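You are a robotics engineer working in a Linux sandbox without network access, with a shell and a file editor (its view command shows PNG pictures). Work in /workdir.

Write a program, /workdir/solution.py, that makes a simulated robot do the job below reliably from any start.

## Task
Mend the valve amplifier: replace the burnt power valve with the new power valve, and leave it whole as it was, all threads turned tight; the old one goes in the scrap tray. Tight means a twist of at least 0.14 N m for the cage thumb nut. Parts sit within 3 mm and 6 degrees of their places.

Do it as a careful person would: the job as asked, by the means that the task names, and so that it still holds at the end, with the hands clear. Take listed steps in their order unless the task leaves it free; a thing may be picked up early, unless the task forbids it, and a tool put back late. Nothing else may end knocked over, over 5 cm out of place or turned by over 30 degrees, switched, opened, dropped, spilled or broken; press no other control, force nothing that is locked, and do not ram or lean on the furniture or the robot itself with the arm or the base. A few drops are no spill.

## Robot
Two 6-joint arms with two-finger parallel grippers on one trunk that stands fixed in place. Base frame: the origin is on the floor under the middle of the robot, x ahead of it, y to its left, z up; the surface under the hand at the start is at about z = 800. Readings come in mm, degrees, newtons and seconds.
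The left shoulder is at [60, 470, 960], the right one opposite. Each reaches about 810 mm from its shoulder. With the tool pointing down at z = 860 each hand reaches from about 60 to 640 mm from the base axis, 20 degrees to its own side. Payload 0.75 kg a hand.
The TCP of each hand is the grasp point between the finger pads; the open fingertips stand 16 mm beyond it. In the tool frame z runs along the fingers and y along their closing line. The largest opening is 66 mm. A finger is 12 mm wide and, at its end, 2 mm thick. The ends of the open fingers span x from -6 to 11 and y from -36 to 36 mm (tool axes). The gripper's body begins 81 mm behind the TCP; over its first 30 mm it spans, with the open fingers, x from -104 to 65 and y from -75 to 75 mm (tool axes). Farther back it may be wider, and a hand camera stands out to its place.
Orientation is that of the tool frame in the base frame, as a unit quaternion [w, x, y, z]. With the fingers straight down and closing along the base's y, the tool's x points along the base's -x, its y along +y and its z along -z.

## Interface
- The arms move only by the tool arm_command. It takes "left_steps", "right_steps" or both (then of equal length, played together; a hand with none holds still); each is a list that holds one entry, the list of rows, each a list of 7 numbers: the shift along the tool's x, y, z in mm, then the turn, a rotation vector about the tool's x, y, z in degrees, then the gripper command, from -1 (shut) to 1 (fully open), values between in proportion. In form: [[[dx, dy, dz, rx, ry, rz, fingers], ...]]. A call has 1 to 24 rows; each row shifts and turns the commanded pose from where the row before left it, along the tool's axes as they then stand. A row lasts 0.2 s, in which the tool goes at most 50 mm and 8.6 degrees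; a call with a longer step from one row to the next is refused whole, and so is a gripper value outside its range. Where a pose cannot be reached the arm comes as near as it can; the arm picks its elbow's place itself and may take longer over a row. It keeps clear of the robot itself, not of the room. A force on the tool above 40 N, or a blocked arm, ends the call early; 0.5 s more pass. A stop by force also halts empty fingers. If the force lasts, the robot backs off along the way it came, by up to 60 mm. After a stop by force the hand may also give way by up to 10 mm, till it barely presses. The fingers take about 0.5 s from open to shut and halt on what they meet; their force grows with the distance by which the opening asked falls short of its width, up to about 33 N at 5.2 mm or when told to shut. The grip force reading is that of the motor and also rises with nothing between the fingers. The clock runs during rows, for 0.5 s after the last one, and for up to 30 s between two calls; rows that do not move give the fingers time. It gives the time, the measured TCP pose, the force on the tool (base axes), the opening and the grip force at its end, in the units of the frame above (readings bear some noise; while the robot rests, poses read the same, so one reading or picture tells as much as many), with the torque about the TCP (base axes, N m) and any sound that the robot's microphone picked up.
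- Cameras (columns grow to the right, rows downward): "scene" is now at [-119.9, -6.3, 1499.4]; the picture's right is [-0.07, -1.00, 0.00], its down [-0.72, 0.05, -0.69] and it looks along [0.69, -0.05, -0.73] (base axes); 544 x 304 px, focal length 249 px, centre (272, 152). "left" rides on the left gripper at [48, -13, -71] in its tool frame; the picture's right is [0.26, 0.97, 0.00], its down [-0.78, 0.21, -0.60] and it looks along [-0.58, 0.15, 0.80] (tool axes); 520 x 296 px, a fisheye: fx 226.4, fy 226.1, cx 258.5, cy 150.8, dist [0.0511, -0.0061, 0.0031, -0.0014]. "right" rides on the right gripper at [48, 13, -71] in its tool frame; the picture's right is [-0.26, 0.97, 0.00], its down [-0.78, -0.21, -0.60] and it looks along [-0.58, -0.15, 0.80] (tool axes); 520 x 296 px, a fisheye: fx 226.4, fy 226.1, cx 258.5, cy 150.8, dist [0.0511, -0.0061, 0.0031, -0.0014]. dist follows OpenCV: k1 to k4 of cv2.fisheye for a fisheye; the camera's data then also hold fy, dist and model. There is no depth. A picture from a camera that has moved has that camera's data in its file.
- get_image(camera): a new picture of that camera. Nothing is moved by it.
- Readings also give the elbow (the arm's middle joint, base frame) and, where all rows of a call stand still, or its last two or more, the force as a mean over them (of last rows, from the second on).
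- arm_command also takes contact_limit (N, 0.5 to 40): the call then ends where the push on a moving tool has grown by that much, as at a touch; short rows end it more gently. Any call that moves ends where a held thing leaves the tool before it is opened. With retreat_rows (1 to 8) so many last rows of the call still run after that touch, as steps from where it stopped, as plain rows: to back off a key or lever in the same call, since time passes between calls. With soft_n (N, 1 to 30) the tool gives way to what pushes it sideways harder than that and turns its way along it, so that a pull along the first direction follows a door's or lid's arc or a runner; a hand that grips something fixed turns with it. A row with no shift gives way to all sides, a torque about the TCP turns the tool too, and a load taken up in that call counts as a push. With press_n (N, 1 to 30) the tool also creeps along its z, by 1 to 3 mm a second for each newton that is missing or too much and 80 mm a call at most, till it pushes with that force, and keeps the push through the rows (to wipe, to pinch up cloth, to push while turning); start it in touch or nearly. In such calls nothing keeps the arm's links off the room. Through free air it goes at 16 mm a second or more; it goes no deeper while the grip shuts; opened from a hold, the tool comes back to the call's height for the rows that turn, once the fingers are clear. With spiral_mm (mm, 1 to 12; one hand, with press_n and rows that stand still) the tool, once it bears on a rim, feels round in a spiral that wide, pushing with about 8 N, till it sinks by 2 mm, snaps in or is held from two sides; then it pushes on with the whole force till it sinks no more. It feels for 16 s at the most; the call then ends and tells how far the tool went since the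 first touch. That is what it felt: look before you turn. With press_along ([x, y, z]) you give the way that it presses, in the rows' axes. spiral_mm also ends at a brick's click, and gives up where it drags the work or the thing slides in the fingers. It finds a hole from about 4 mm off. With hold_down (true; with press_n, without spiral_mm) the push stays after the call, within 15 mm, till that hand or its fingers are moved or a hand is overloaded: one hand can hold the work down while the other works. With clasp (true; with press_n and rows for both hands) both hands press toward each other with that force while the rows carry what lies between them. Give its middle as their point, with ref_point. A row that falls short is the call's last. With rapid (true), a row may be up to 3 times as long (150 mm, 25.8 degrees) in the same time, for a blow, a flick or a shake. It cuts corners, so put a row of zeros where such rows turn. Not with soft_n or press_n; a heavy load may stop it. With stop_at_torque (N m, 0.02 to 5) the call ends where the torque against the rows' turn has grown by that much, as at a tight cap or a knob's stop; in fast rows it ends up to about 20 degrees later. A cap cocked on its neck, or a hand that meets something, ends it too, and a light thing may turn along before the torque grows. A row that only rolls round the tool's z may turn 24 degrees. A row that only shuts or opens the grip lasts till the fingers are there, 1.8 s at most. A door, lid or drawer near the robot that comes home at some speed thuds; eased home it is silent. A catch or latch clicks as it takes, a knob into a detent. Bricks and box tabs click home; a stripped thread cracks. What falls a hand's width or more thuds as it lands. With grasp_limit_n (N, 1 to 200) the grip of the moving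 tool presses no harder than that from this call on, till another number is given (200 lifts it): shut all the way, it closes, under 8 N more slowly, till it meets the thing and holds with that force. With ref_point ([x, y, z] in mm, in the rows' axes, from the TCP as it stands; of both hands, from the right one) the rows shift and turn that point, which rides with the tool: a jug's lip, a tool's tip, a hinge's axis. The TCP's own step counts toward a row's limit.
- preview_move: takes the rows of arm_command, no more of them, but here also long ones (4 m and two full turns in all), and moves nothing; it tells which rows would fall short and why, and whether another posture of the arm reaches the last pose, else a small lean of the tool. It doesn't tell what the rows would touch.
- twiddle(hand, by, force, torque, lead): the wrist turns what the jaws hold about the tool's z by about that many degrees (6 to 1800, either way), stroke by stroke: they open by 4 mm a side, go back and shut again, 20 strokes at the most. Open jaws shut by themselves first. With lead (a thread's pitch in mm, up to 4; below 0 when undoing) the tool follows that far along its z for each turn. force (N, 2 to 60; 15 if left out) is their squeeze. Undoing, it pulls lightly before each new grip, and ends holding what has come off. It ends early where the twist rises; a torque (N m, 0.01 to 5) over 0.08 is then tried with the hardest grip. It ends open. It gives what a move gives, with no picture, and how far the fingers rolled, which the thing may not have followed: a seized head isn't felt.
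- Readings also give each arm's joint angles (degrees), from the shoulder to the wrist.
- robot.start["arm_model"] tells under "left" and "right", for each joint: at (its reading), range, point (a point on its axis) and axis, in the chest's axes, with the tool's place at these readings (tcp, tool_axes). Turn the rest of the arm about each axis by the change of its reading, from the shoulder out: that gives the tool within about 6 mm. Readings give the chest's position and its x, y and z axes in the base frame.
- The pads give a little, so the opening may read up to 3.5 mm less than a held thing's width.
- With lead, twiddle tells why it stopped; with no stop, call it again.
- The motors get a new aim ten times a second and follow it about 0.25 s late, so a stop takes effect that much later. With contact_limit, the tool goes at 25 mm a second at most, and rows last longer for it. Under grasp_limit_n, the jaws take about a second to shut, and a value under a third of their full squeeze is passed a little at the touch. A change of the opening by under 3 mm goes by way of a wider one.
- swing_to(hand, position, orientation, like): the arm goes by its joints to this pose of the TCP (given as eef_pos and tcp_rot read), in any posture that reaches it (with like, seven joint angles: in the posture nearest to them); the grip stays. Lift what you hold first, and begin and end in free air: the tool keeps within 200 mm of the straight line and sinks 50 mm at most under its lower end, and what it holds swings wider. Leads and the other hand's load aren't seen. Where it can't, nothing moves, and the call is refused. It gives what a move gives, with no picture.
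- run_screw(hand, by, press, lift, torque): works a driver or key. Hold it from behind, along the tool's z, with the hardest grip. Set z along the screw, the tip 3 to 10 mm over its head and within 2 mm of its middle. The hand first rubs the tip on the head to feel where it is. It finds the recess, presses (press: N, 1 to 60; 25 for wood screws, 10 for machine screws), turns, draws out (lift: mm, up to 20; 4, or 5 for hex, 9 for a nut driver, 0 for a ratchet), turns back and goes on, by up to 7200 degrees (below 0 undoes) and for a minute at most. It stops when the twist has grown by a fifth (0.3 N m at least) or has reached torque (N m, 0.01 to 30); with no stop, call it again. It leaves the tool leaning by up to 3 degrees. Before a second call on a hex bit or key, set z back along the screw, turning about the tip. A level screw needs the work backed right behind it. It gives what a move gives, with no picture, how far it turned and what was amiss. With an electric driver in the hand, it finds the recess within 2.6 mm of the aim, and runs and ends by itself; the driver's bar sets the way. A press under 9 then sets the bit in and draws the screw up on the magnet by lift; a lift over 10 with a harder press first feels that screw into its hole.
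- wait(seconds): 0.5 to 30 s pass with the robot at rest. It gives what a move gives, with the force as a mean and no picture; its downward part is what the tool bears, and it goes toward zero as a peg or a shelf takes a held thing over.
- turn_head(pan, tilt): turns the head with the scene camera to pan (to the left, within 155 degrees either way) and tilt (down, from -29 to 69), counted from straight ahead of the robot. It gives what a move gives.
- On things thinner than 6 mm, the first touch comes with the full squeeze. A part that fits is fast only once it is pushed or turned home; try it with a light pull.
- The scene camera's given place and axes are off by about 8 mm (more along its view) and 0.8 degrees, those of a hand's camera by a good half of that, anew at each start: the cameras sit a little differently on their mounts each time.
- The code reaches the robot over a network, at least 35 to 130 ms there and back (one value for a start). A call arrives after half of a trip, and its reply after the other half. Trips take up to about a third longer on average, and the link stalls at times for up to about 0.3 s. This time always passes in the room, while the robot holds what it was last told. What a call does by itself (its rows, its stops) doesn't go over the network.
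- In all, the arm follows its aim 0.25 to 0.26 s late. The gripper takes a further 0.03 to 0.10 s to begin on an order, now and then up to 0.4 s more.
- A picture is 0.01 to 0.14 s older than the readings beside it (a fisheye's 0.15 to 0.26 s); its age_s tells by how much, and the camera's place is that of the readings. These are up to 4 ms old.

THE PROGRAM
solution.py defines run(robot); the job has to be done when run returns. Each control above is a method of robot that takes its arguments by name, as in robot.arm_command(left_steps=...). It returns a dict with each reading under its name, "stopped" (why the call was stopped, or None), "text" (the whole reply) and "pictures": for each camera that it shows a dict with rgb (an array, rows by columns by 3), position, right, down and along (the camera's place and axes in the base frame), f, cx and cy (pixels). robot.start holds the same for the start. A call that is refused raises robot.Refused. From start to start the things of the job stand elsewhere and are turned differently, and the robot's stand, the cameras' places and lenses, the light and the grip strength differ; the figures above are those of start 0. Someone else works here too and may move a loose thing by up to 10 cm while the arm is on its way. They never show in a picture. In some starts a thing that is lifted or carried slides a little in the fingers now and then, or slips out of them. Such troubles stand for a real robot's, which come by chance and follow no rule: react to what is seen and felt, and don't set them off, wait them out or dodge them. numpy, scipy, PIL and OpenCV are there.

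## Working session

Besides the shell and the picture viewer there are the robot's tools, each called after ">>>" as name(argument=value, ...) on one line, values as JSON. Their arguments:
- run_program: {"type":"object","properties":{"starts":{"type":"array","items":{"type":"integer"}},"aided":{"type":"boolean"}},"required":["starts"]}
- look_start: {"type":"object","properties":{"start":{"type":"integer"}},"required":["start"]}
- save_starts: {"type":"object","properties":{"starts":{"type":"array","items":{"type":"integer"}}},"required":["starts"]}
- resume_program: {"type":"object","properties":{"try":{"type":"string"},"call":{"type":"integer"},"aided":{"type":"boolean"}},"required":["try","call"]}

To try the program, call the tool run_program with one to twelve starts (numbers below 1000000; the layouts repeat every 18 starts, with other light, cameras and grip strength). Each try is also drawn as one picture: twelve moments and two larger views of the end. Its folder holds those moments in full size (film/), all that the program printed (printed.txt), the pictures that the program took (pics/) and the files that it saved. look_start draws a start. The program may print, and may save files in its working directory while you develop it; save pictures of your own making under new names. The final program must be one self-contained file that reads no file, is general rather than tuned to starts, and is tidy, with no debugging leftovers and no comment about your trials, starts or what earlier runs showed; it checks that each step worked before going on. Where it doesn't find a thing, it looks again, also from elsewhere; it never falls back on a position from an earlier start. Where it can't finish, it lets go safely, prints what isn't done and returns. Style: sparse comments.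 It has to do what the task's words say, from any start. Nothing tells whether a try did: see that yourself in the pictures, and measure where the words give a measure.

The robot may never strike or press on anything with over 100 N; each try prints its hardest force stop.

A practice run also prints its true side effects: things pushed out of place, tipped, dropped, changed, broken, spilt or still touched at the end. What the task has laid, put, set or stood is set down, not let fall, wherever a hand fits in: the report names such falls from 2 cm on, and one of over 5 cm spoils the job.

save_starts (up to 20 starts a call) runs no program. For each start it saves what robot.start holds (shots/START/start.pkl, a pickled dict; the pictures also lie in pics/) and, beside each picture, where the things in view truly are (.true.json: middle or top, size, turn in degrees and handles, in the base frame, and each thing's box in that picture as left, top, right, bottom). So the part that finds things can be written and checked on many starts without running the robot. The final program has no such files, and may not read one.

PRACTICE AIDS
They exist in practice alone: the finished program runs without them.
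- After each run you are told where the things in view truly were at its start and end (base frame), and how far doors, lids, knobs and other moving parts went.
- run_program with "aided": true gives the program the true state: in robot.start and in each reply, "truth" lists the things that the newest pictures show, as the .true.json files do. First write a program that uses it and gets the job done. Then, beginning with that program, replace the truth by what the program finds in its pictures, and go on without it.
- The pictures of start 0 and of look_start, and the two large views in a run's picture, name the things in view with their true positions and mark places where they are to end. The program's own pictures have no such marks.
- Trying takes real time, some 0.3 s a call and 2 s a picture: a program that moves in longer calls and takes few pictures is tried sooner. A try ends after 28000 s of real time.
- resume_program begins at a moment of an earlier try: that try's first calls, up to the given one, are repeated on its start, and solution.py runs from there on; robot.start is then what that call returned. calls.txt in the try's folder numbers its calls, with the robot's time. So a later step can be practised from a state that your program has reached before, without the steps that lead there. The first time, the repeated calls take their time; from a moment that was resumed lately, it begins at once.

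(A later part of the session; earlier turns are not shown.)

View /workdir/tmp/a.png

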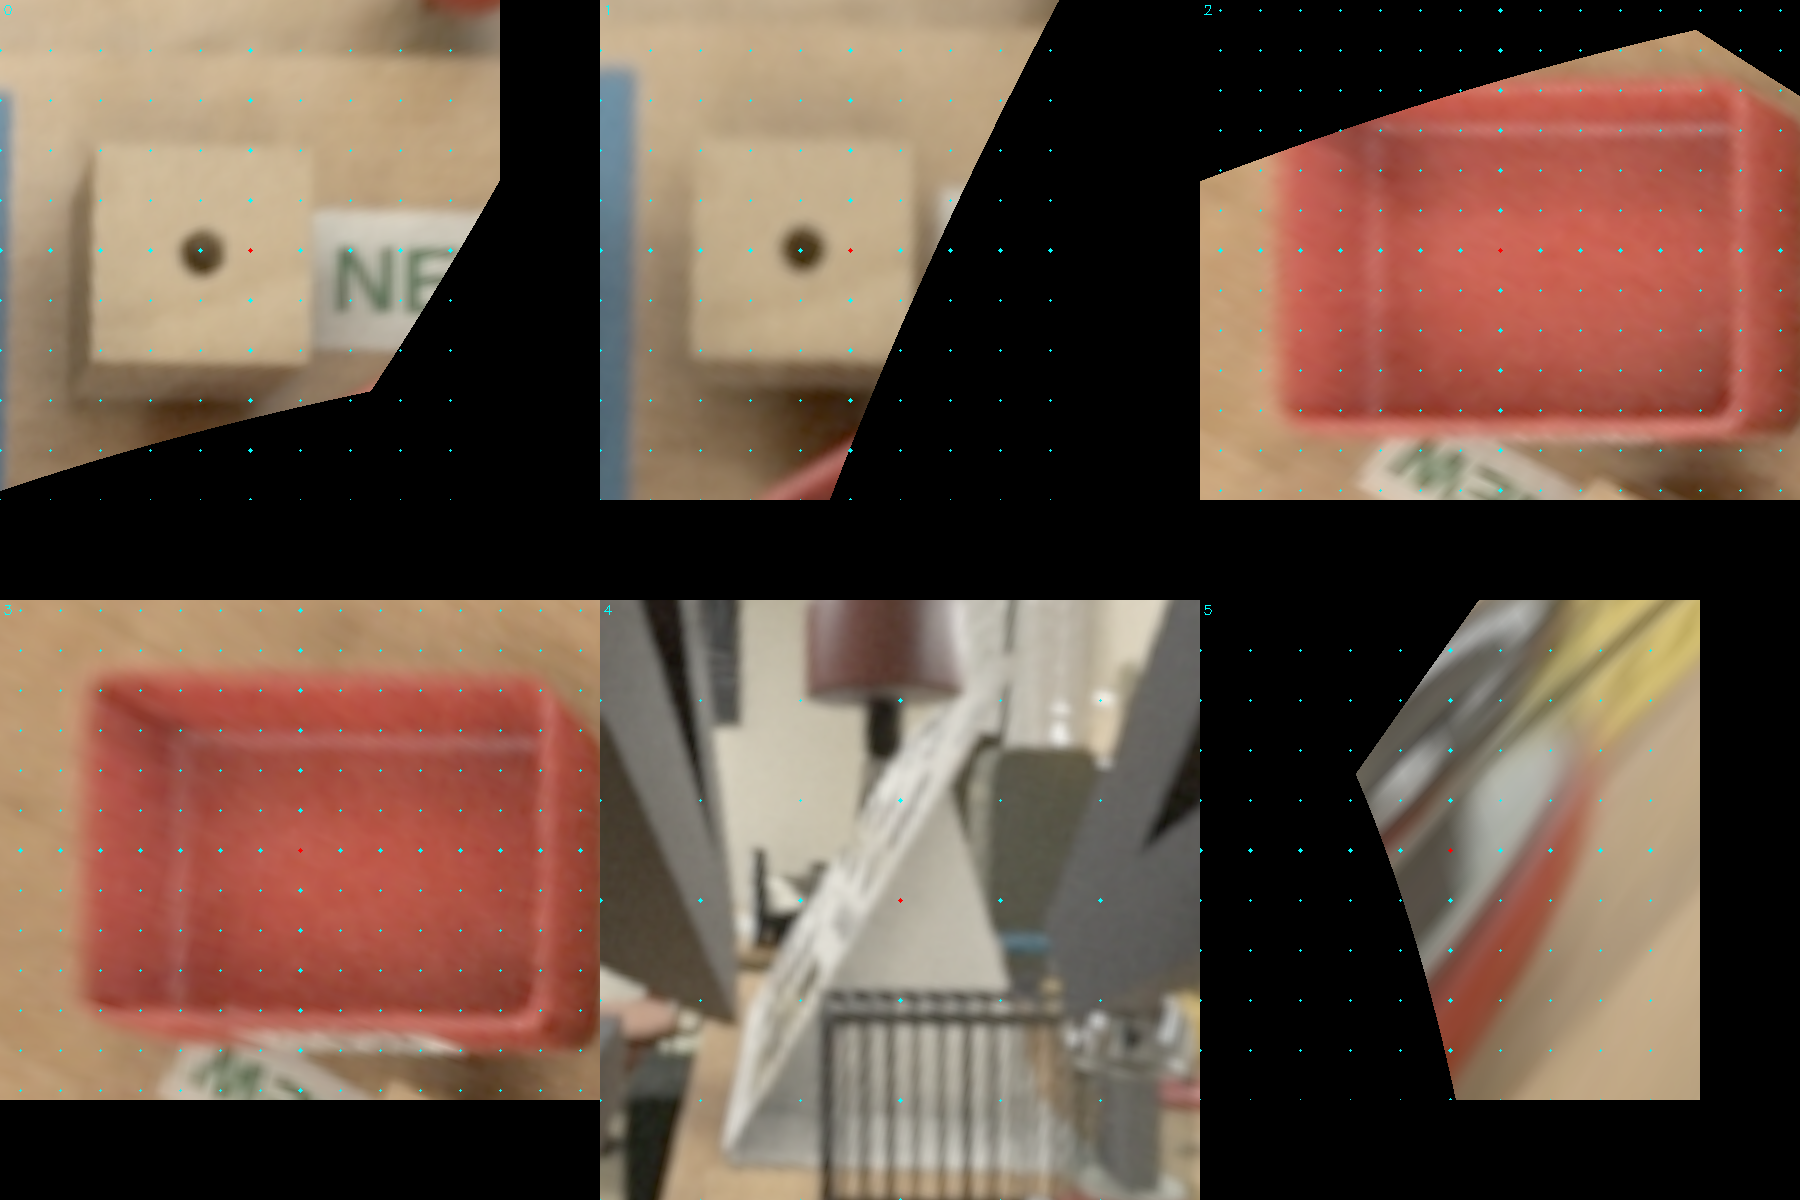

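```bash
cd /workdir; ls; wc -l src/*; cat build.sh; cat src/a_base.py src/b_cam.py
```

```text
__pycache__
ampfit.py
ampfit2.py
build.sh
cagefit.py
dev.py
fingerfit.py
fingerfit2.py
kin.py
lag.py
lag2.py
mont.py
pics
runs
shapefit.py
shots
solution.py
src
start0
t.py
tmp
tr2.py
tr3.py
trueread.py
up.py
  118 src/a_base.py
   52 src/b_cam.py
  228 src/c_fit.py
   30 src/d_things.py
  187 src/e_arm.py
   40 src/x_arm0.py
   20 src/x_common.py
   26 src/x_exp1.py
   12 src/x_exp10.py
   53 src/x_exp2.py
   29 src/x_exp3.py
   36 src/x_exp4.py
   26 src/x_exp5.py
   45 src/x_exp6.py
   43 src/x_exp7.py
   29 src/x_exp8.py
   12 src/x_exp9.py
   57 src/x_log.py
   13 src/x_peck.py
 1056 total
#!/bin/sh
# usage: build.sh parts...
cd /workdir/src; cat a_base.py b_cam.py c_fit.py d_things.py e_arm.py $(for p in "$@"; do echo $p.py; done) > ../solution.py; cd ..; python3 -m py_compile solution.py
import copy
import itertools
from collections import namedtuple

import cv2
import numpy as np
from scipy import ndimage
from scipy.linalg import block_diag
from scipy.spatial import ConvexHull
from scipy.spatial.transform import Rotation

SIDES = ("left", "right")
DOWN = np.diag([-1.0, 1.0, -1.0])
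EX, EY, EZ = np.eye(3)


def unit(v):
    return np.asarray(v, float) / np.linalg.norm(v)


def rot(axis, degrees):
    return Rotation.from_rotvec(unit(axis) * np.radians(degrees)).as_matrix()


def exp(w):
    return cv2.Rodrigues(np.asarray(w, float))[0]


def log(R):
    return Rotation.from_matrix(R).as_rotvec()


def angle(R):
    return np.degrees(np.linalg.norm(log(R)))


def pose(p=(0, 0, 0), R=None):
    T = np.eye(4)
    T[:3, 3] = p
    if R is not None:
        T[:3, :3] = R
    return T


def inv(T):
    return pose(-T[:3, :3].T @ T[:3, 3], T[:3, :3].T)


def apply(T, points):
    return np.asarray(points, float) @ T[:3, :3].T + T[:3, 3]


def blend(A, B, t):
    return pose(A[:3, 3] + t * (B[:3, 3] - A[:3, 3]), A[:3, :3] @ exp(t * log(A[:3, :3].T @ B[:3, :3])))


def wrap(a):
    return (np.asarray(a) + 180.0) % 360.0 - 180.0


class Kinematics:
    """A yaw joint, two pitch joints and a ball wrist; angles in degrees."""

    UPPER, OFFSET, FORE, TOOL = 300.0, 60.0, 300.0, 199.7

    def __init__(self, model, chest):
        used = [0, 1, 3, 4, 5, 6]
        self.shoulder = np.array(model["point"][1]) + chest
        self.sign = np.sign(model["axis"][0][2])
        self.low, self.high = np.array(model["range"])[used].T

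    def frames(self, q):
        s = self.sign
        R1 = exp(EZ * np.radians(s * q[0]))
        R2 = R1 @ exp(EY * np.radians(q[1]))
        R3 = R2 @ exp(EY * np.radians(q[2]))
        R4 = R3 @ exp(EZ * np.radians(s * q[3]))
        R5 = R4 @ exp(EY * np.radians(q[4]))
        R6 = R5 @ exp(EZ * np.radians(s * q[5]))
        elbow = self.shoulder + R2 @ [self.OFFSET, 0, self.UPPER]
        wrist = elbow + R3[:, 2] * self.FORE
        points = np.array([self.shoulder, self.shoulder, elbow, wrist, wrist, wrist])
        axes = np.array([s * EZ, R1[:, 1], R1[:, 1], s * R3[:, 2], R4[:, 1], s * R5[:, 2]])
        return pose(wrist + R6[:, 2] * self.TOOL, R6), points, axes

    def forward(self, q):
        return self.frames(q)[0]

    def jacobian(self, q):
        T, points, axes = self.frames(q)
        return np.vstack([np.cross(axes, T[:3, 3] - points).T, axes.T])

    def inverse(self, T, near=None):
        """The joint angles for T, in the wrist posture of near; None if out of reach."""
        s = self.sign
        w = T[:3, 3] - T[:3, 2] * self.TOOL - self.shoulder
        upper, d = np.hypot(self.UPPER, self.OFFSET), np.linalg.norm(w)
        c = (d * d - upper ** 2 - self.FORE ** 2) / (2 * upper * self.FORE)
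        if abs(c) >= 1:
            return None
        bend, skew = np.arccos(c), np.arctan2(self.OFFSET, self.UPPER)
        yaw = np.arctan2(w[1], w[0])
        pitch = np.arctan2(np.hypot(w[0], w[1]), w[2]) - np.arctan2(self.FORE * np.sin(bend), upper + self.FORE * c) - skew
        M = (exp(EZ * yaw) @ exp(EY * (pitch + bend + skew))).T @ T[:3, :3]
        a, b, c = np.degrees([np.arctan2(M[1, 2], M[0, 2]), np.arccos(np.clip(M[2, 2], -1, 1)), np.arctan2(M[2, 1], -M[2, 0])])
        first = np.degrees([s * yaw, pitch, bend + skew])
        q, flipped = np.r_[first, s * a, b, s * c], np.r_[first, wrap(s * a + 180), -b, wrap(s * c + 180)]
        if near is None:
            return q
        for option in (q, flipped):
            option[3:] = near[3:] + wrap(option[3:] - near[3:])
        return min((q, flipped), key=lambda option: np.abs(option - near)[3:].sum())

    def margin(self, q):
        """Degrees left to the nearest joint limit or stretched posture."""
        if q is None:
            return -99.0
        return min((q - self.low).min(), (self.high - q).min(), q[2] - 24, abs(q[4]) - 8)


class View:
    """A picture with its lens; T is the camera's pose (x right, y down, z along)."""

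    def __init__(self, picture):
        self.rgb = picture["rgb"].astype(np.float32)
        self.f = np.array([picture["f"], picture.get("fy", picture["f"])])
        self.c = np.array([picture["cx"], picture["cy"]])
        self.dist = np.array(picture["dist"]) if picture.get("model") == "fisheye" else None
        axes = np.array([picture["right"], picture["down"], picture["along"]]).T
        self.T = pose(picture["position"], Rotation.from_matrix(axes).as_matrix())
        self.size = np.array(self.rgb.shape[1::-1])
        self.smooth = cv2.GaussianBlur(self.rgb, (0, 0), 0.7)
        self.light = cv2.GaussianBlur((self.rgb / 255) ** 2.2, (0, 0), 0.6)
        self.tone = tones(self.smooth)
        wood = wood_tone(self.rgb)
        self.cast = np.float32((4.9, 0, 0) if wood is None else wood - (0, 0.3, -0.4))

    def shows(self, pixels):
        inside = ((pixels > 2) & (pixels < self.size - 3)).all(-1)
        return inside if self.dist is None else inside & (((pixels - self.c) ** 2).sum(-1) < (1.1 * self.f[0]) ** 2)

    def bend(self, theta):
        t = theta * theta
        k = self.dist
        return theta * (1 + t * (k[0] + t * (k[1] + t * (k[2] + t * k[3]))))

    def lens(self, P):
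        if self.dist is None:
            return P[..., :2] / np.maximum(P[..., 2:], 1e-6) * self.f + self.c
        r = np.hypot(P[..., 0], P[..., 1]) + 1e-9
        theta = np.arctan2(r, P[..., 2])
        scale = (self.bend(np.minimum(theta, 1.4)) + np.maximum(theta - 1.4, 0)) / r
        return P[..., :2] * scale[..., None] * self.f + self.c

    def project(self, points):
        return self.lens(apply(inv(self.T), points))

    def rays(self, pixels):
        m = (np.asarray(pixels, float) - self.c) / self.f
        r = np.linalg.norm(m, axis=-1, keepdims=True) + 1e-9
        if self.dist is None:
            theta = np.arctan(r)
        else:
            grid = np.linspace(0, 1.45, 400)
            theta = np.interp(r, self.bend(grid), grid)
        return np.concatenate([m / r * np.sin(theta), np.cos(theta)], -1) @ self.T[:3, :3].T

    def on_plane(self, pixels, z):
        d = self.rays(pixels)
        return self.T[:3, 3] + d * ((z - self.T[2, 3]) / np.minimum(d[..., 2:], -1e-3))
```

```bash
cd /workdir; cat src/c_fit.py src/d_things.py
```

```text
# Surface colours as bounds on (log brightness, log red/green, log blue/green), with bare wood at (0, 0.3, -0.4).
COLOURS = {
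    "blue": ((-1.5, -1.2, 0.02), (0.3, -0.2, 0.7)),
    "cream": ((-0.9, -0.08, -0.36), (1.0, 0.16, 0.0)),
    "wood": ((-0.9, 0.17, -0.62), (0.6, 0.5, -0.22)),
    "dark": ((-4.0, -0.2, -0.25), (-0.6, 0.22, 0.3)),
    "brass": ((-1.1, 0.08, -1.5), (0.7, 0.5, -0.55)),
    "red": ((-2.2, 0.6, -0.4), (0.0, 2.0, 0.3)),
    "white": ((-0.5, -0.1, -0.15), (1.0, 0.1, 0.2)),
}
NAMES = list(COLOURS)
SOFTNESS = np.array([0.2, 0.07, 0.07], np.float32)


def tones(rgb):
    l = np.log(rgb + 12.0)
    return np.stack([l[..., 1], l[..., 0] - l[..., 1], l[..., 2] - l[..., 1]], -1)


def likeness(tone, low, high):
    excess = np.maximum(np.maximum(low - tone, tone - high), 0) / SOFTNESS
    return np.exp(-0.5 * (excess ** 2).sum(-1))


def wood_tone(rgb):
    """The tone of the bench, which fills most of any picture taken downward."""
    t = tones(cv2.blur(rgb, (3, 3))[::2, ::2]).reshape(-1, 3)
    t = t[(t[:, 0] > 4.1) & (t[:, 0] < 5.45) & (t[:, 1] - t[:, 2] > 0.38) & (t[:, 1] < 0.6) & (t[:, 2] > -0.85)]
    return np.median(t, 0) if len(t) > 300 else None


class Solid:
    """The convex hull of some points, grown by a radius."""

    def __init__(self, points, colour, radius=0.0, weight=1.0):
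        self.points, self.colour, self.radius, self.weight = np.array(points, float), colour, radius, weight
        planes = ConvexHull(self.points).equations
        self.planes = planes[np.unique(planes.round(4), axis=0, return_index=True)[1]]

    def at(self, T):
        other = copy.copy(self)
        other.points, other.planes = apply(T, self.points), self.planes @ inv(T)
        return other

    def hit(self, eye, rays):
        gap = self.planes[:, :3] @ eye + self.planes[:, 3] - 0.6 * self.radius
        slope = rays @ self.planes[:, :3].T
        t = -gap / np.where(slope == 0, 1e-12, slope)
        near, far = np.where(slope < 0, t, 0).max(1), np.where(slope >= 0, t, np.inf).min(1)
        return np.where(near < far, near, np.inf)

    def outline(self, eye, step):
        """Points of the silhouette, about step radians apart, and their outward normals."""
        d = self.points - eye
        face = self.planes[np.argmax(self.planes[:, :3] @ eye + self.planes[:, 3]), :3]
        depth = -d @ face
        if depth.min() < 0.5:
            return np.zeros((0, 3)), np.zeros((0, 3))
        across = np.linalg.svd(face[None])[2][1:]
        a = d[ConvexHull(d @ across.T / depth[:, None]).vertices]
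        b = np.roll(a, -1, 0)
        normals = np.cross(a, b)
        arcs = np.arctan2(np.linalg.norm(normals, axis=1), (a * b).sum(1))
        normals /= np.linalg.norm(normals, axis=1, keepdims=True) + 1e-12
        normals *= -np.sign((normals @ d.mean(0)).sum())
        ends = np.cumsum(arcs)
        s = np.arange(step / 2, ends[-1], step)
        k = np.searchsorted(ends, s)
        before, after = s - ends[k] + arcs[k], ends[k] - s
        wa, wb = np.sin(after) / np.linalg.norm(a[k], axis=1), np.sin(before) / np.linalg.norm(b[k], axis=1)
        P = (a[k] * wa[:, None] + b[k] * wb[:, None]) / (wa + wb)[:, None]
        sharp = (normals * np.roll(normals, 1, 0)).sum(1) < 0.8
        keep = ~(sharp[k] & (before < 0.007)) & ~(np.roll(sharp, -1)[k] & (after < 0.007))
        return (eye + P + self.radius * normals[k])[keep], normals[k][keep]


def box(x, y, z, colour, radius=0.0, weight=1.0):
    spans = [(a + radius, b - radius) for a, b in (x, y, z)]
    return Solid(list(itertools.product(*spans)), colour, radius, weight)


def ring(r, z, x=0.0, y=0.0, n=24):
    a = np.arange(n) * 2 * np.pi / n
    return np.c_[x + r * np.cos(a), y + r * np.sin(a), np.full(n, float(z))]


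def drum(r, z, colour, x=0.0, y=0.0, weight=1.0):
    return Solid(np.vstack([ring(r, h, x, y) for h in z]), colour, 0.0, weight)


def placed(solids, T):
    return [s.at(T) for s in solids]


def sample(image, pixels):
    flat = pixels.reshape(len(pixels), -1, 2).astype(np.float32)
    return cv2.remap(image, flat, None, cv2.INTER_LINEAR, borderMode=cv2.BORDER_REPLICATE).reshape(pixels.shape[:-1] + image.shape[2:])


Edges = namedtuple("Edges", "points normals inner outer weight owner")


def visible_edges(view, solids, others, spacing=4.0):
    """Silhouette points of the solids that nothing hides, with the colours on their two sides."""
    eye, pixel = view.T[:3, 3], 1 / view.f[0]
    found = [s.outline(eye, spacing * pixel) if s.weight else (np.zeros((0, 3)),) * 2 for s in solids]
    P, N = (np.vstack(part) for part in zip(*found))
    owner = np.repeat(np.arange(len(solids)), [len(p) for p, _ in found])
    keep = view.shows(view.project(P))
    P, N, owner = P[keep], N[keep], owner[keep]
    distance = np.linalg.norm(P - eye, axis=1)
    rays = (P - eye) / distance[:, None]
    everything, index = solids + others, np.arange(len(P))
    probes = np.vstack([rays - 2 * pixel * N, rays + 2.5 * pixel * N])
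    depth = np.array([s.hit(eye, probes) for s in everything]).reshape(len(everything), 2, len(P))
    depth[owner, 0, index] = np.minimum(depth[owner, 0, index], distance) - 0.3
    depth[owner, 1, index] = np.inf
    colours = np.array([NAMES.index(s.colour) if s.colour else -1 for s in everything])
    behind = depth[:, 1].min(0)
    inner, outer = colours[owner], np.where(np.isfinite(behind), colours[depth[:, 1].argmin(0)], -1)
    keep = (depth[:, 0].argmin(0) == owner) & (behind > distance - 6) & (inner != outer)
    weight = np.array([s.weight for s in solids])[owner]
    return Edges(*(a[keep] for a in (P, N, inner, outer, weight, owner)))


def profiles_3d(view, edges, steps):
    reach = np.linalg.norm(edges.points - view.T[:3, 3], axis=1) / view.f[0]
    return edges.points[:, None] + edges.normals[:, None] * (reach[:, None] * steps)[..., None]


def fits_colours(view, edges, inside, outside):
    low, high = (np.array([c[i] for c in COLOURS.values()], np.float32)[:, None] for i in (0, 1))
    a = likeness(inside, low[edges.inner], high[edges.inner])
    same = likeness(outside, low[edges.inner], high[edges.inner])
    b = np.where(edges.outer[:, None] < 0, 0.7, likeness(outside, low[edges.outer], high[edges.outer]))
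    return a * np.maximum(b, 0.25) * (1 - 0.85 * same)


def find_edges(view, edges, span):
    """How many pixels outward each edge really lies, and how well it shows."""
    steps = np.arange(-span - 2.5, span + 2.6, 0.5)
    pixels = view.project(profiles_3d(view, edges, steps))
    colour = sample(view.smooth, pixels)
    tone = tones(colour) - view.cast
    change = np.linalg.norm(colour[:, 6:-4] - colour[:, 4:-6], axis=2)
    level = colour[:, 5:-5].sum(2) / 3 + 25
    peak = np.zeros(change.shape, bool)
    peak[:, 1:-1] = (change[:, 1:-1] >= change[:, :-2]) & (change[:, 1:-1] > change[:, 2:])
    quality = peak * fits_colours(view, edges, tone[:, :-10], tone[:, 10:]) * np.clip(change / level / 0.12, 0, 1) ** 2
    quality *= view.shows(pixels[:, 5:-5])
    k = np.argmax(quality * np.sqrt(change) * np.exp(-0.5 * (steps[5:-5] / span) ** 2), 1)
    i = np.arange(len(k))
    light = sample(view.light, pixels[i[:, None], k[:, None] + np.arange(11)])
    rise = np.diff(light, axis=1)
    slope = np.maximum((rise * rise[:, 3:7].sum(1, keepdims=True)).sum(2), 0) + 1e-12
    slope = np.maximum(slope - 0.5 * slope.max(1, keepdims=True), 0)
    return steps[5:-5][k] + slope @ np.arange(-2.25, 2.3, 0.5) / slope.sum(1), quality[i, k]


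def twist(x, pivot):
    R = exp(x[3:])
    return pose(pivot + x[:3] - R @ pivot, R)


def edge_rows(view, edges, pivot):
    scale = view.f[0] / np.linalg.norm(edges.points - view.T[:3, 3], axis=1)
    return np.c_[edges.normals, np.cross(edges.points - pivot, edges.normals)] * scale[:, None]


def spread(mm, degrees, R=np.eye(3)):
    """A covariance of small moves, given along the axes R."""
    B = np.kron(np.eye(2), R) * np.r_[np.broadcast_to(mm, 3), np.radians(np.broadcast_to(degrees, 3))]
    return B @ B.T


Fit = namedtuple("Fit", "T share count cov")


def fit(scenes, solids, T0, pivot, prior, spans=(8, 5, 3, 2.5), start=None):
    """Moves the solids from the pose T0 onto their edges in the scenes, each a view with the other solids in it."""
    stiffness = np.linalg.inv(prior)
    D = np.eye(4) if start is None else start @ inv(T0)
    x = np.r_[apply(D, pivot) - pivot, log(D[:3, :3])]
    for span in spans:
        body = placed(solids, twist(x, pivot) @ T0)
        rows = []
        for view, others in scenes:
            edges = visible_edges(view, body, others)
            if len(edges.points):
                rows.append(np.c_[edge_rows(view, edges, pivot + x[:3]), np.array(find_edges(view, edges, span)).T, edges.weight])
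        if not rows:
            return Fit(T0, 0.0, 0, prior)
        rows = np.vstack(rows)
        J, offset, quality, weight = rows[:, :6], rows[:, 6], rows[:, 7], rows[:, 8]
        step = np.zeros(6)
        for width in np.geomspace(span, max(0.5, span / 6), 6):
            w = weight * quality / (1 + ((offset - J @ step) / width) ** 2) ** 2 / max(1.0, span / 3) ** 2
            H = J.T @ (J * w[:, None]) + stiffness
            step = np.linalg.solve(H, J.T @ (w * offset) - stiffness @ x)
        x = np.r_[x[:3] + step[:3], log(exp(step[3:]) @ exp(x[3:]))]
    good = (np.abs(offset - J @ step) < 1.0) & (quality > 0.2)
    return Fit(twist(x, pivot) @ T0, good.mean(), int(good.sum()), np.linalg.inv(H))


def best_move(view, solids, others, moves, pivot, gap=2.5):
    """Of many small moves about the pivot, the one that best lays the solids' edges on their colours."""
    edges = visible_edges(view, solids, others, 8.0)
    if len(edges.points) < 6:
        return np.eye(4), 0.0
    scores = []
    for chunk in np.array_split(moves, len(moves) // 1000 + 1):
        turn = view.T[:3, :3].T @ Rotation.from_rotvec(chunk[:, 3:]).as_matrix()
        shift = apply(inv(view.T), pivot + chunk[:, :3])
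        points = profiles_3d(view, edges, np.array([-gap, gap])) - pivot
        inside, outside = (view.lens(np.einsum("kij,nj->nki", turn, points[:, s]) + shift) for s in (0, 1))
        score = fits_colours(view, edges, *(sample(view.tone, p) - view.cast for p in (inside, outside)))
        scores.append(np.average(score * view.shows(inside), 0, edges.weight))
    scores = np.concatenate(scores)
    return twist(moves[scores.argmax()], pivot), scores.max()


def lattice(spans, steps, R=np.eye(3)):
    """Moves on a grid: three shifts in mm and three turns in degrees, along the axes R."""
    axes = [np.arange(-(a // b), a // b + 1) * b if a else [0.0] for a, b in zip(spans, steps)]
    grid = np.array(list(itertools.product(*axes)), float)
    return np.c_[grid[:, :3] @ R.T, np.radians(grid[:, 3:]) @ R.T]


# Sizes in mm. The amplifier's frame has its origin on the floor under the cage and its y along the row of valves.
BENCH, BOARD, DECK, FOOT, ROOF = 800.0, 809.0, 852.5, 856.5, 946.3
STUDS, SOCKETS = (-88.0, 88.0), (-27.0, 27.0)
TIP = 16.0

GROUND = [box((-105, 115), (-270, 270), (BENCH, BOARD - 0.4), "wood", weight=0),
          box((-200, 500), (-700, 700), (BENCH - 20, BENCH), None, weight=0)]
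AMPLIFIER = GROUND + [box((-70.2, 104.5), (-125, 125), (BOARD - 0.4, BOARD - 0.1), "blue", weight=0),
                      box((-46.1, 85.9), (-104.4, 104.4), (BOARD, 852.3), "cream", 3.5),
                      box((-46, -45), (-99.8, 99.8), (813.4, 847.3), "dark"),
                      box((33.6, 81.9), (4.1, 51.7), (845, 897.9), "dark", 6),
                      box((33.6, 81.9), (-51.7, -4.1), (845, 897.9), "dark", 6)]
CAGE = [box((-25.8, 25.8), (-51.7, 51.7), (DECK, ROOF - 0.3), "dark"),
        box((-11, 11), (50, 99.8), (DECK, FOOT - 0.3), "dark"),
        box((-11, 11), (-99.8, -50), (DECK, FOOT - 0.3), "dark")]
NUT = [drum(10.8, (4, 14.2), "brass")]


def fingers(opening):
    solids = []
    for s in (-1, 1):
        def side(points):
            return (np.array(points, float) + (0, opening / 2, 0)) * (1, s, 1)
        blade = [(x, y, TIP) for x in (-1.6, 8.2) for y in (0, 1.6)] + [(x, y, -54) for x in (-26.4, 22.7) for y in (6.8, 29.7)]
        knuckle = np.vstack([ring(9.7, y, 17.6, -50.7, 32) for y in (6.8, 25.5)])[:, [0, 2, 1]]
        slide = [(x, y, z) for x, z in ((25.3, -80), (25.3, -53), (-24, -44), (-24, -80)) for y in (5.8, 27.5)]
        solids += [Solid(side(blade), "dark"), Solid(side(knuckle), "dark", weight=0.5), Solid(side(slide), "dark", weight=0)]
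    return solids
```

```bash
cd /workdir; cat src/e_arm.py
```

```text
class Trouble(Exception):
    pass


def quaternion(R):
    return [float(v) for v in np.roll(Rotation.from_matrix(R).as_quat(), 1)]


def apart(A, B):
    return np.linalg.norm(A[:3, 3] - B[:3, 3]), angle(A[:3, :3].T @ B[:3, :3])


class Arm:
    """Moves one hand in the amplifier's frame, and learns from its camera where the hand truly is."""

    def __init__(self, robot, side):
        self.robot, self.side = robot, side
        self.kin = Kinematics(robot.start["arm_model"][side], np.array(robot.start["chest position"]))
        self.read(robot.start)
        self.nominal_mount = inv(self.kin.forward(self.q)) @ View(robot.start["pictures"][side]).T
        self.nominal_stand = np.eye(4)
        # Unknown errors: the joints' zeros, the robot's stand and the camera's mount.
        self.errors = np.zeros(18)
        self.cov = block_diag(np.diag(np.square([0.7, 1, 1, 1.5, 1.5, 2.5])), spread((12, 12, 4), (0.2, 0.2, 2)), spread(5, 0.5))
        self.seen_at = self.q
        # Each joint rests at its command plus sag, less the friction band in the way that it last moved.
        self.sag, self.band = np.array([0, 0.2, 0.2, 0, 0, 0]), np.array([0.13, 1.0, 0.38, 0.17, 0.2, 0.25])
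        self.command, self.jaws = self.kin.forward(self.q), 1.0

    def read(self, reply):
        get = lambda name: np.array(reply[f"{self.side}_{name}"])
        T = pose(get("eef_pos"), Rotation.from_quat(np.roll(get("tcp_rot"), -1)).as_matrix())
        coarse = get("joint angles")[[0, 1, 3, 4, 5, 6]]
        fine = self.kin.inverse(T, coarse)
        self.q = coarse if fine is None or np.abs(fine - coarse).max() > 2 else fine
        self.force, self.torque, self.opening = get("wrist_force"), get("torque"), float(get("opening"))
        self.reply = reply

    def stand(self, errors):
        return twist(errors[6:12], EZ * DECK) @ self.nominal_stand

    def mount(self, errors):
        return twist(errors[12:], self.nominal_mount[:3, 3]) @ self.nominal_mount

    def place(self, q, errors=None):
        errors = self.errors if errors is None else errors
        return self.stand(errors) @ self.kin.forward(q + errors[:6])

    @property
    def tool(self):
        return self.place(self.q)

    def joints(self, T, near=None):
        zero = self.errors[:6]
        q = self.kin.inverse(inv(self.stand(self.errors)) @ T, None if near is None else near + zero)
        return None if q is None else q - zero

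    def margin(self, T):
        return self.kin.margin(self.joints(T))

    def swing(self, q):
        """Goes by the joints, after which the commanded pose is known exactly."""
        T = self.kin.forward(q)
        self.read(self.robot.swing_to(hand=self.side, position=T[:3, 3].tolist(), orientation=quaternion(T[:3, :3]),
                                      like=np.insert(q, 2, 0.0).tolist()))
        self.command = T

    def send(self, commands, jaws=None, **options):
        """Plays commanded poses as rows; returns why it was stopped, if it was."""
        rows, at = [], self.command
        for T, grip in zip(commands, jaws or [self.jaws] * len(commands)):
            mm, degrees = apart(at, T)
            roll = mm < 1e-3 and at[:3, 2] @ T[:3, 2] > 1 - 1e-10
            count = max(1, int(np.ceil(max(mm / 48, degrees / (23 if roll else 8.3)))))
            for P in [blend(at, T, (i + 1) / count) for i in range(count)]:
                D = inv(at) @ P
                rows.append((np.r_[D[:3, 3], np.degrees(log(D[:3, :3])), grip].round(4).tolist(), P))
                at = P
        for k in range(0, len(rows), 24):
            part = rows[k:k + 24]
            self.read(self.robot.arm_command(**{self.side + "_steps": [[row for row, _ in part]]}, **options))
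            self.command, self.jaws = part[-1][1], part[-1][0][6]
            if self.reply["stopped"] or "out of reach" in self.reply["text"]:
                self.command = self.kin.forward(self.q)
                return self.reply["stopped"] or "out of reach"
        return None

    def follow(self, path, free=True, **options):
        """Follows joint angles, leading each joint by its friction."""
        way, last, commands = np.zeros(6), self.q, []
        for q in path:
            way, last = np.clip(way + (q - last) / 0.06, -1, 1), q
            lead = q - self.sag + way * self.band
            commands.append(self.kin.forward(lead))
        relaxed = [self.kin.forward(last - self.sag)] if free else []
        stopped = self.send(commands + commands[-1:] + relaxed, **options)
        if free and not stopped:
            miss = np.clip(self.q - last, -1.5, 1.5)
            self.sag = self.sag + 0.6 * miss * np.abs(way)
            self.band = np.clip(self.band - 0.2 * miss * way, 0.05, 2.0)
        return stopped

    def line(self, goal, step=25.0):
        start, q, path = self.tool, self.q, []
        mm, degrees = apart(start, goal)
        count = max(1, int(np.ceil(max(mm / step, degrees / 6))))
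        for t in np.r_[0.3, 1:count, count - 0.3, count] / count if count > 1 else (0.3, 0.7, 1):
            q = self.joints(blend(start, goal, t), q)
            if self.kin.margin(q) < min(0, self.kin.margin(self.q) - 1):
                raise Trouble(f"the {self.side} arm can't reach there")
            path.append(q)
        return path

    def move(self, goal, step=25.0, within=None):
        """Goes straight through free air, and on request corrects until it is within so many mm."""
        stopped = self.follow(self.line(goal, step))
        for _ in range(10 if within else 0):
            mm, degrees = apart(self.tool, goal)
            if stopped or (mm < within and degrees < within):
                break
            stopped = self.follow([self.joints(goal, self.q)])
        if stopped:
            raise Trouble(f"the {self.side} hand was stopped: {stopped}")

    def travel(self, goal):
        """Goes by the joints to a pose high above the bench."""
        q = self.joints(goal)
        if self.kin.margin(q) < 0:
            raise Trouble(f"the {self.side} arm can't reach there")
        count = int(max(np.abs(q - self.q).max() / 8, apart(self.tool, goal)[0] / 35)) + 2
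        stopped = self.follow([self.q + t * (q - self.q) for t in np.r_[0.3, 1:count, count - 0.3, count] / count])
        if stopped:
            raise Trouble(f"the {self.side} hand was stopped: {stopped}")

    def grip(self, opening, **options):
        return self.send([self.command] * 2, [float(np.clip(opening / 33 - 1, -1, 1))] * 2, **options)

    def lean_on(self, goal, step=4.0):
        """Heads for a goal that may lie a little beyond a touch."""
        stopped = self.follow(self.line(goal, step), free=False)
        if stopped:
            raise Trouble(f"the {self.side} hand was stopped: {stopped}")

    def picture(self):
        return View(self.robot.get_image(camera=self.side)["pictures"][self.side])

    def learn(self, camera, scenes, solids, moves=None, least=40):
        """A Kalman update: camera(errors) is the views' pose in the frame of the solids."""
        C = camera(self.errors)
        eye, J = C[:3, 3], np.zeros((6, 18))
        for i in range(18):
            D = camera(self.errors + 1e-4 * np.eye(18)[i]) @ inv(C)
            J[:, i] = np.r_[apply(D, eye) - eye, log(D[:3, :3])] / 1e-4
        S = J @ self.cov @ J.T + spread(0.15, 0.05)
        for view, _ in scenes:
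            view.T = C
        start = None if moves is None else best_move(scenes[0][0], solids, scenes[0][1], moves(C[:3, :3]), eye, 3.5)[0]
        found = fit(scenes, solids, np.eye(4), eye, S, (8, 8, 5, 3, 2.5) if moves else (6, 4, 3, 2.5), start)
        if found.count < least or found.share < 0.4:
            return False
        K = self.cov @ J.T @ np.linalg.inv(S)
        self.errors = self.errors - K @ np.r_[apply(found.T, eye) - eye, log(found.T[:3, :3])]
        self.cov = self.cov - K @ (S - found.cov) @ K.T
        for view, _ in scenes:
            view.T = inv(found.T) @ C
        self.found = found
        return True

    def find_fingers(self):
        """The open fingers show where the camera sits on the hand."""
        moves = lambda R: lattice((10.5, 10.5, 15, 0, 0, 0), (1.5, 1.5, 3, 1, 1, 1), R)
        return self.learn(self.mount, [(self.picture(), [])], fingers(self.opening), moves)

    def look(self, known, hiding=(), held=()):
        """A picture whose pose is corrected by the known solids in it."""
        moved = np.abs(self.q - self.seen_at)
        self.cov[:6, :6] += np.diag(np.minimum(0.012 * moved[1:5].sum(), 0.25) ** 2 * np.array([0.3, 0.5, 0.5, 1, 1, 0.5]))
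        self.cov[6:12, 6:12] += spread((0.4, 0.4, 0.02), (0.005, 0.005, 0.2))
        self.seen_at, view = self.q, self.picture()
        camera = lambda errors: self.place(self.q, errors) @ self.mount(errors)
        others = list(hiding) + placed(fingers(self.opening) + list(held), self.tool)
        wide = lambda R: lattice((0, 0, 0, 8, 8, 4), (1, 1, 1, 0.8, 0.8, 2), R)
        view.sure = self.learn(camera, [(view, others)], known, wide if self.cov[5, 5] > 4 else None)
        view.others = list(hiding) + placed(fingers(self.opening) + list(held), view.T @ inv(self.mount(self.errors)))
        return view
```

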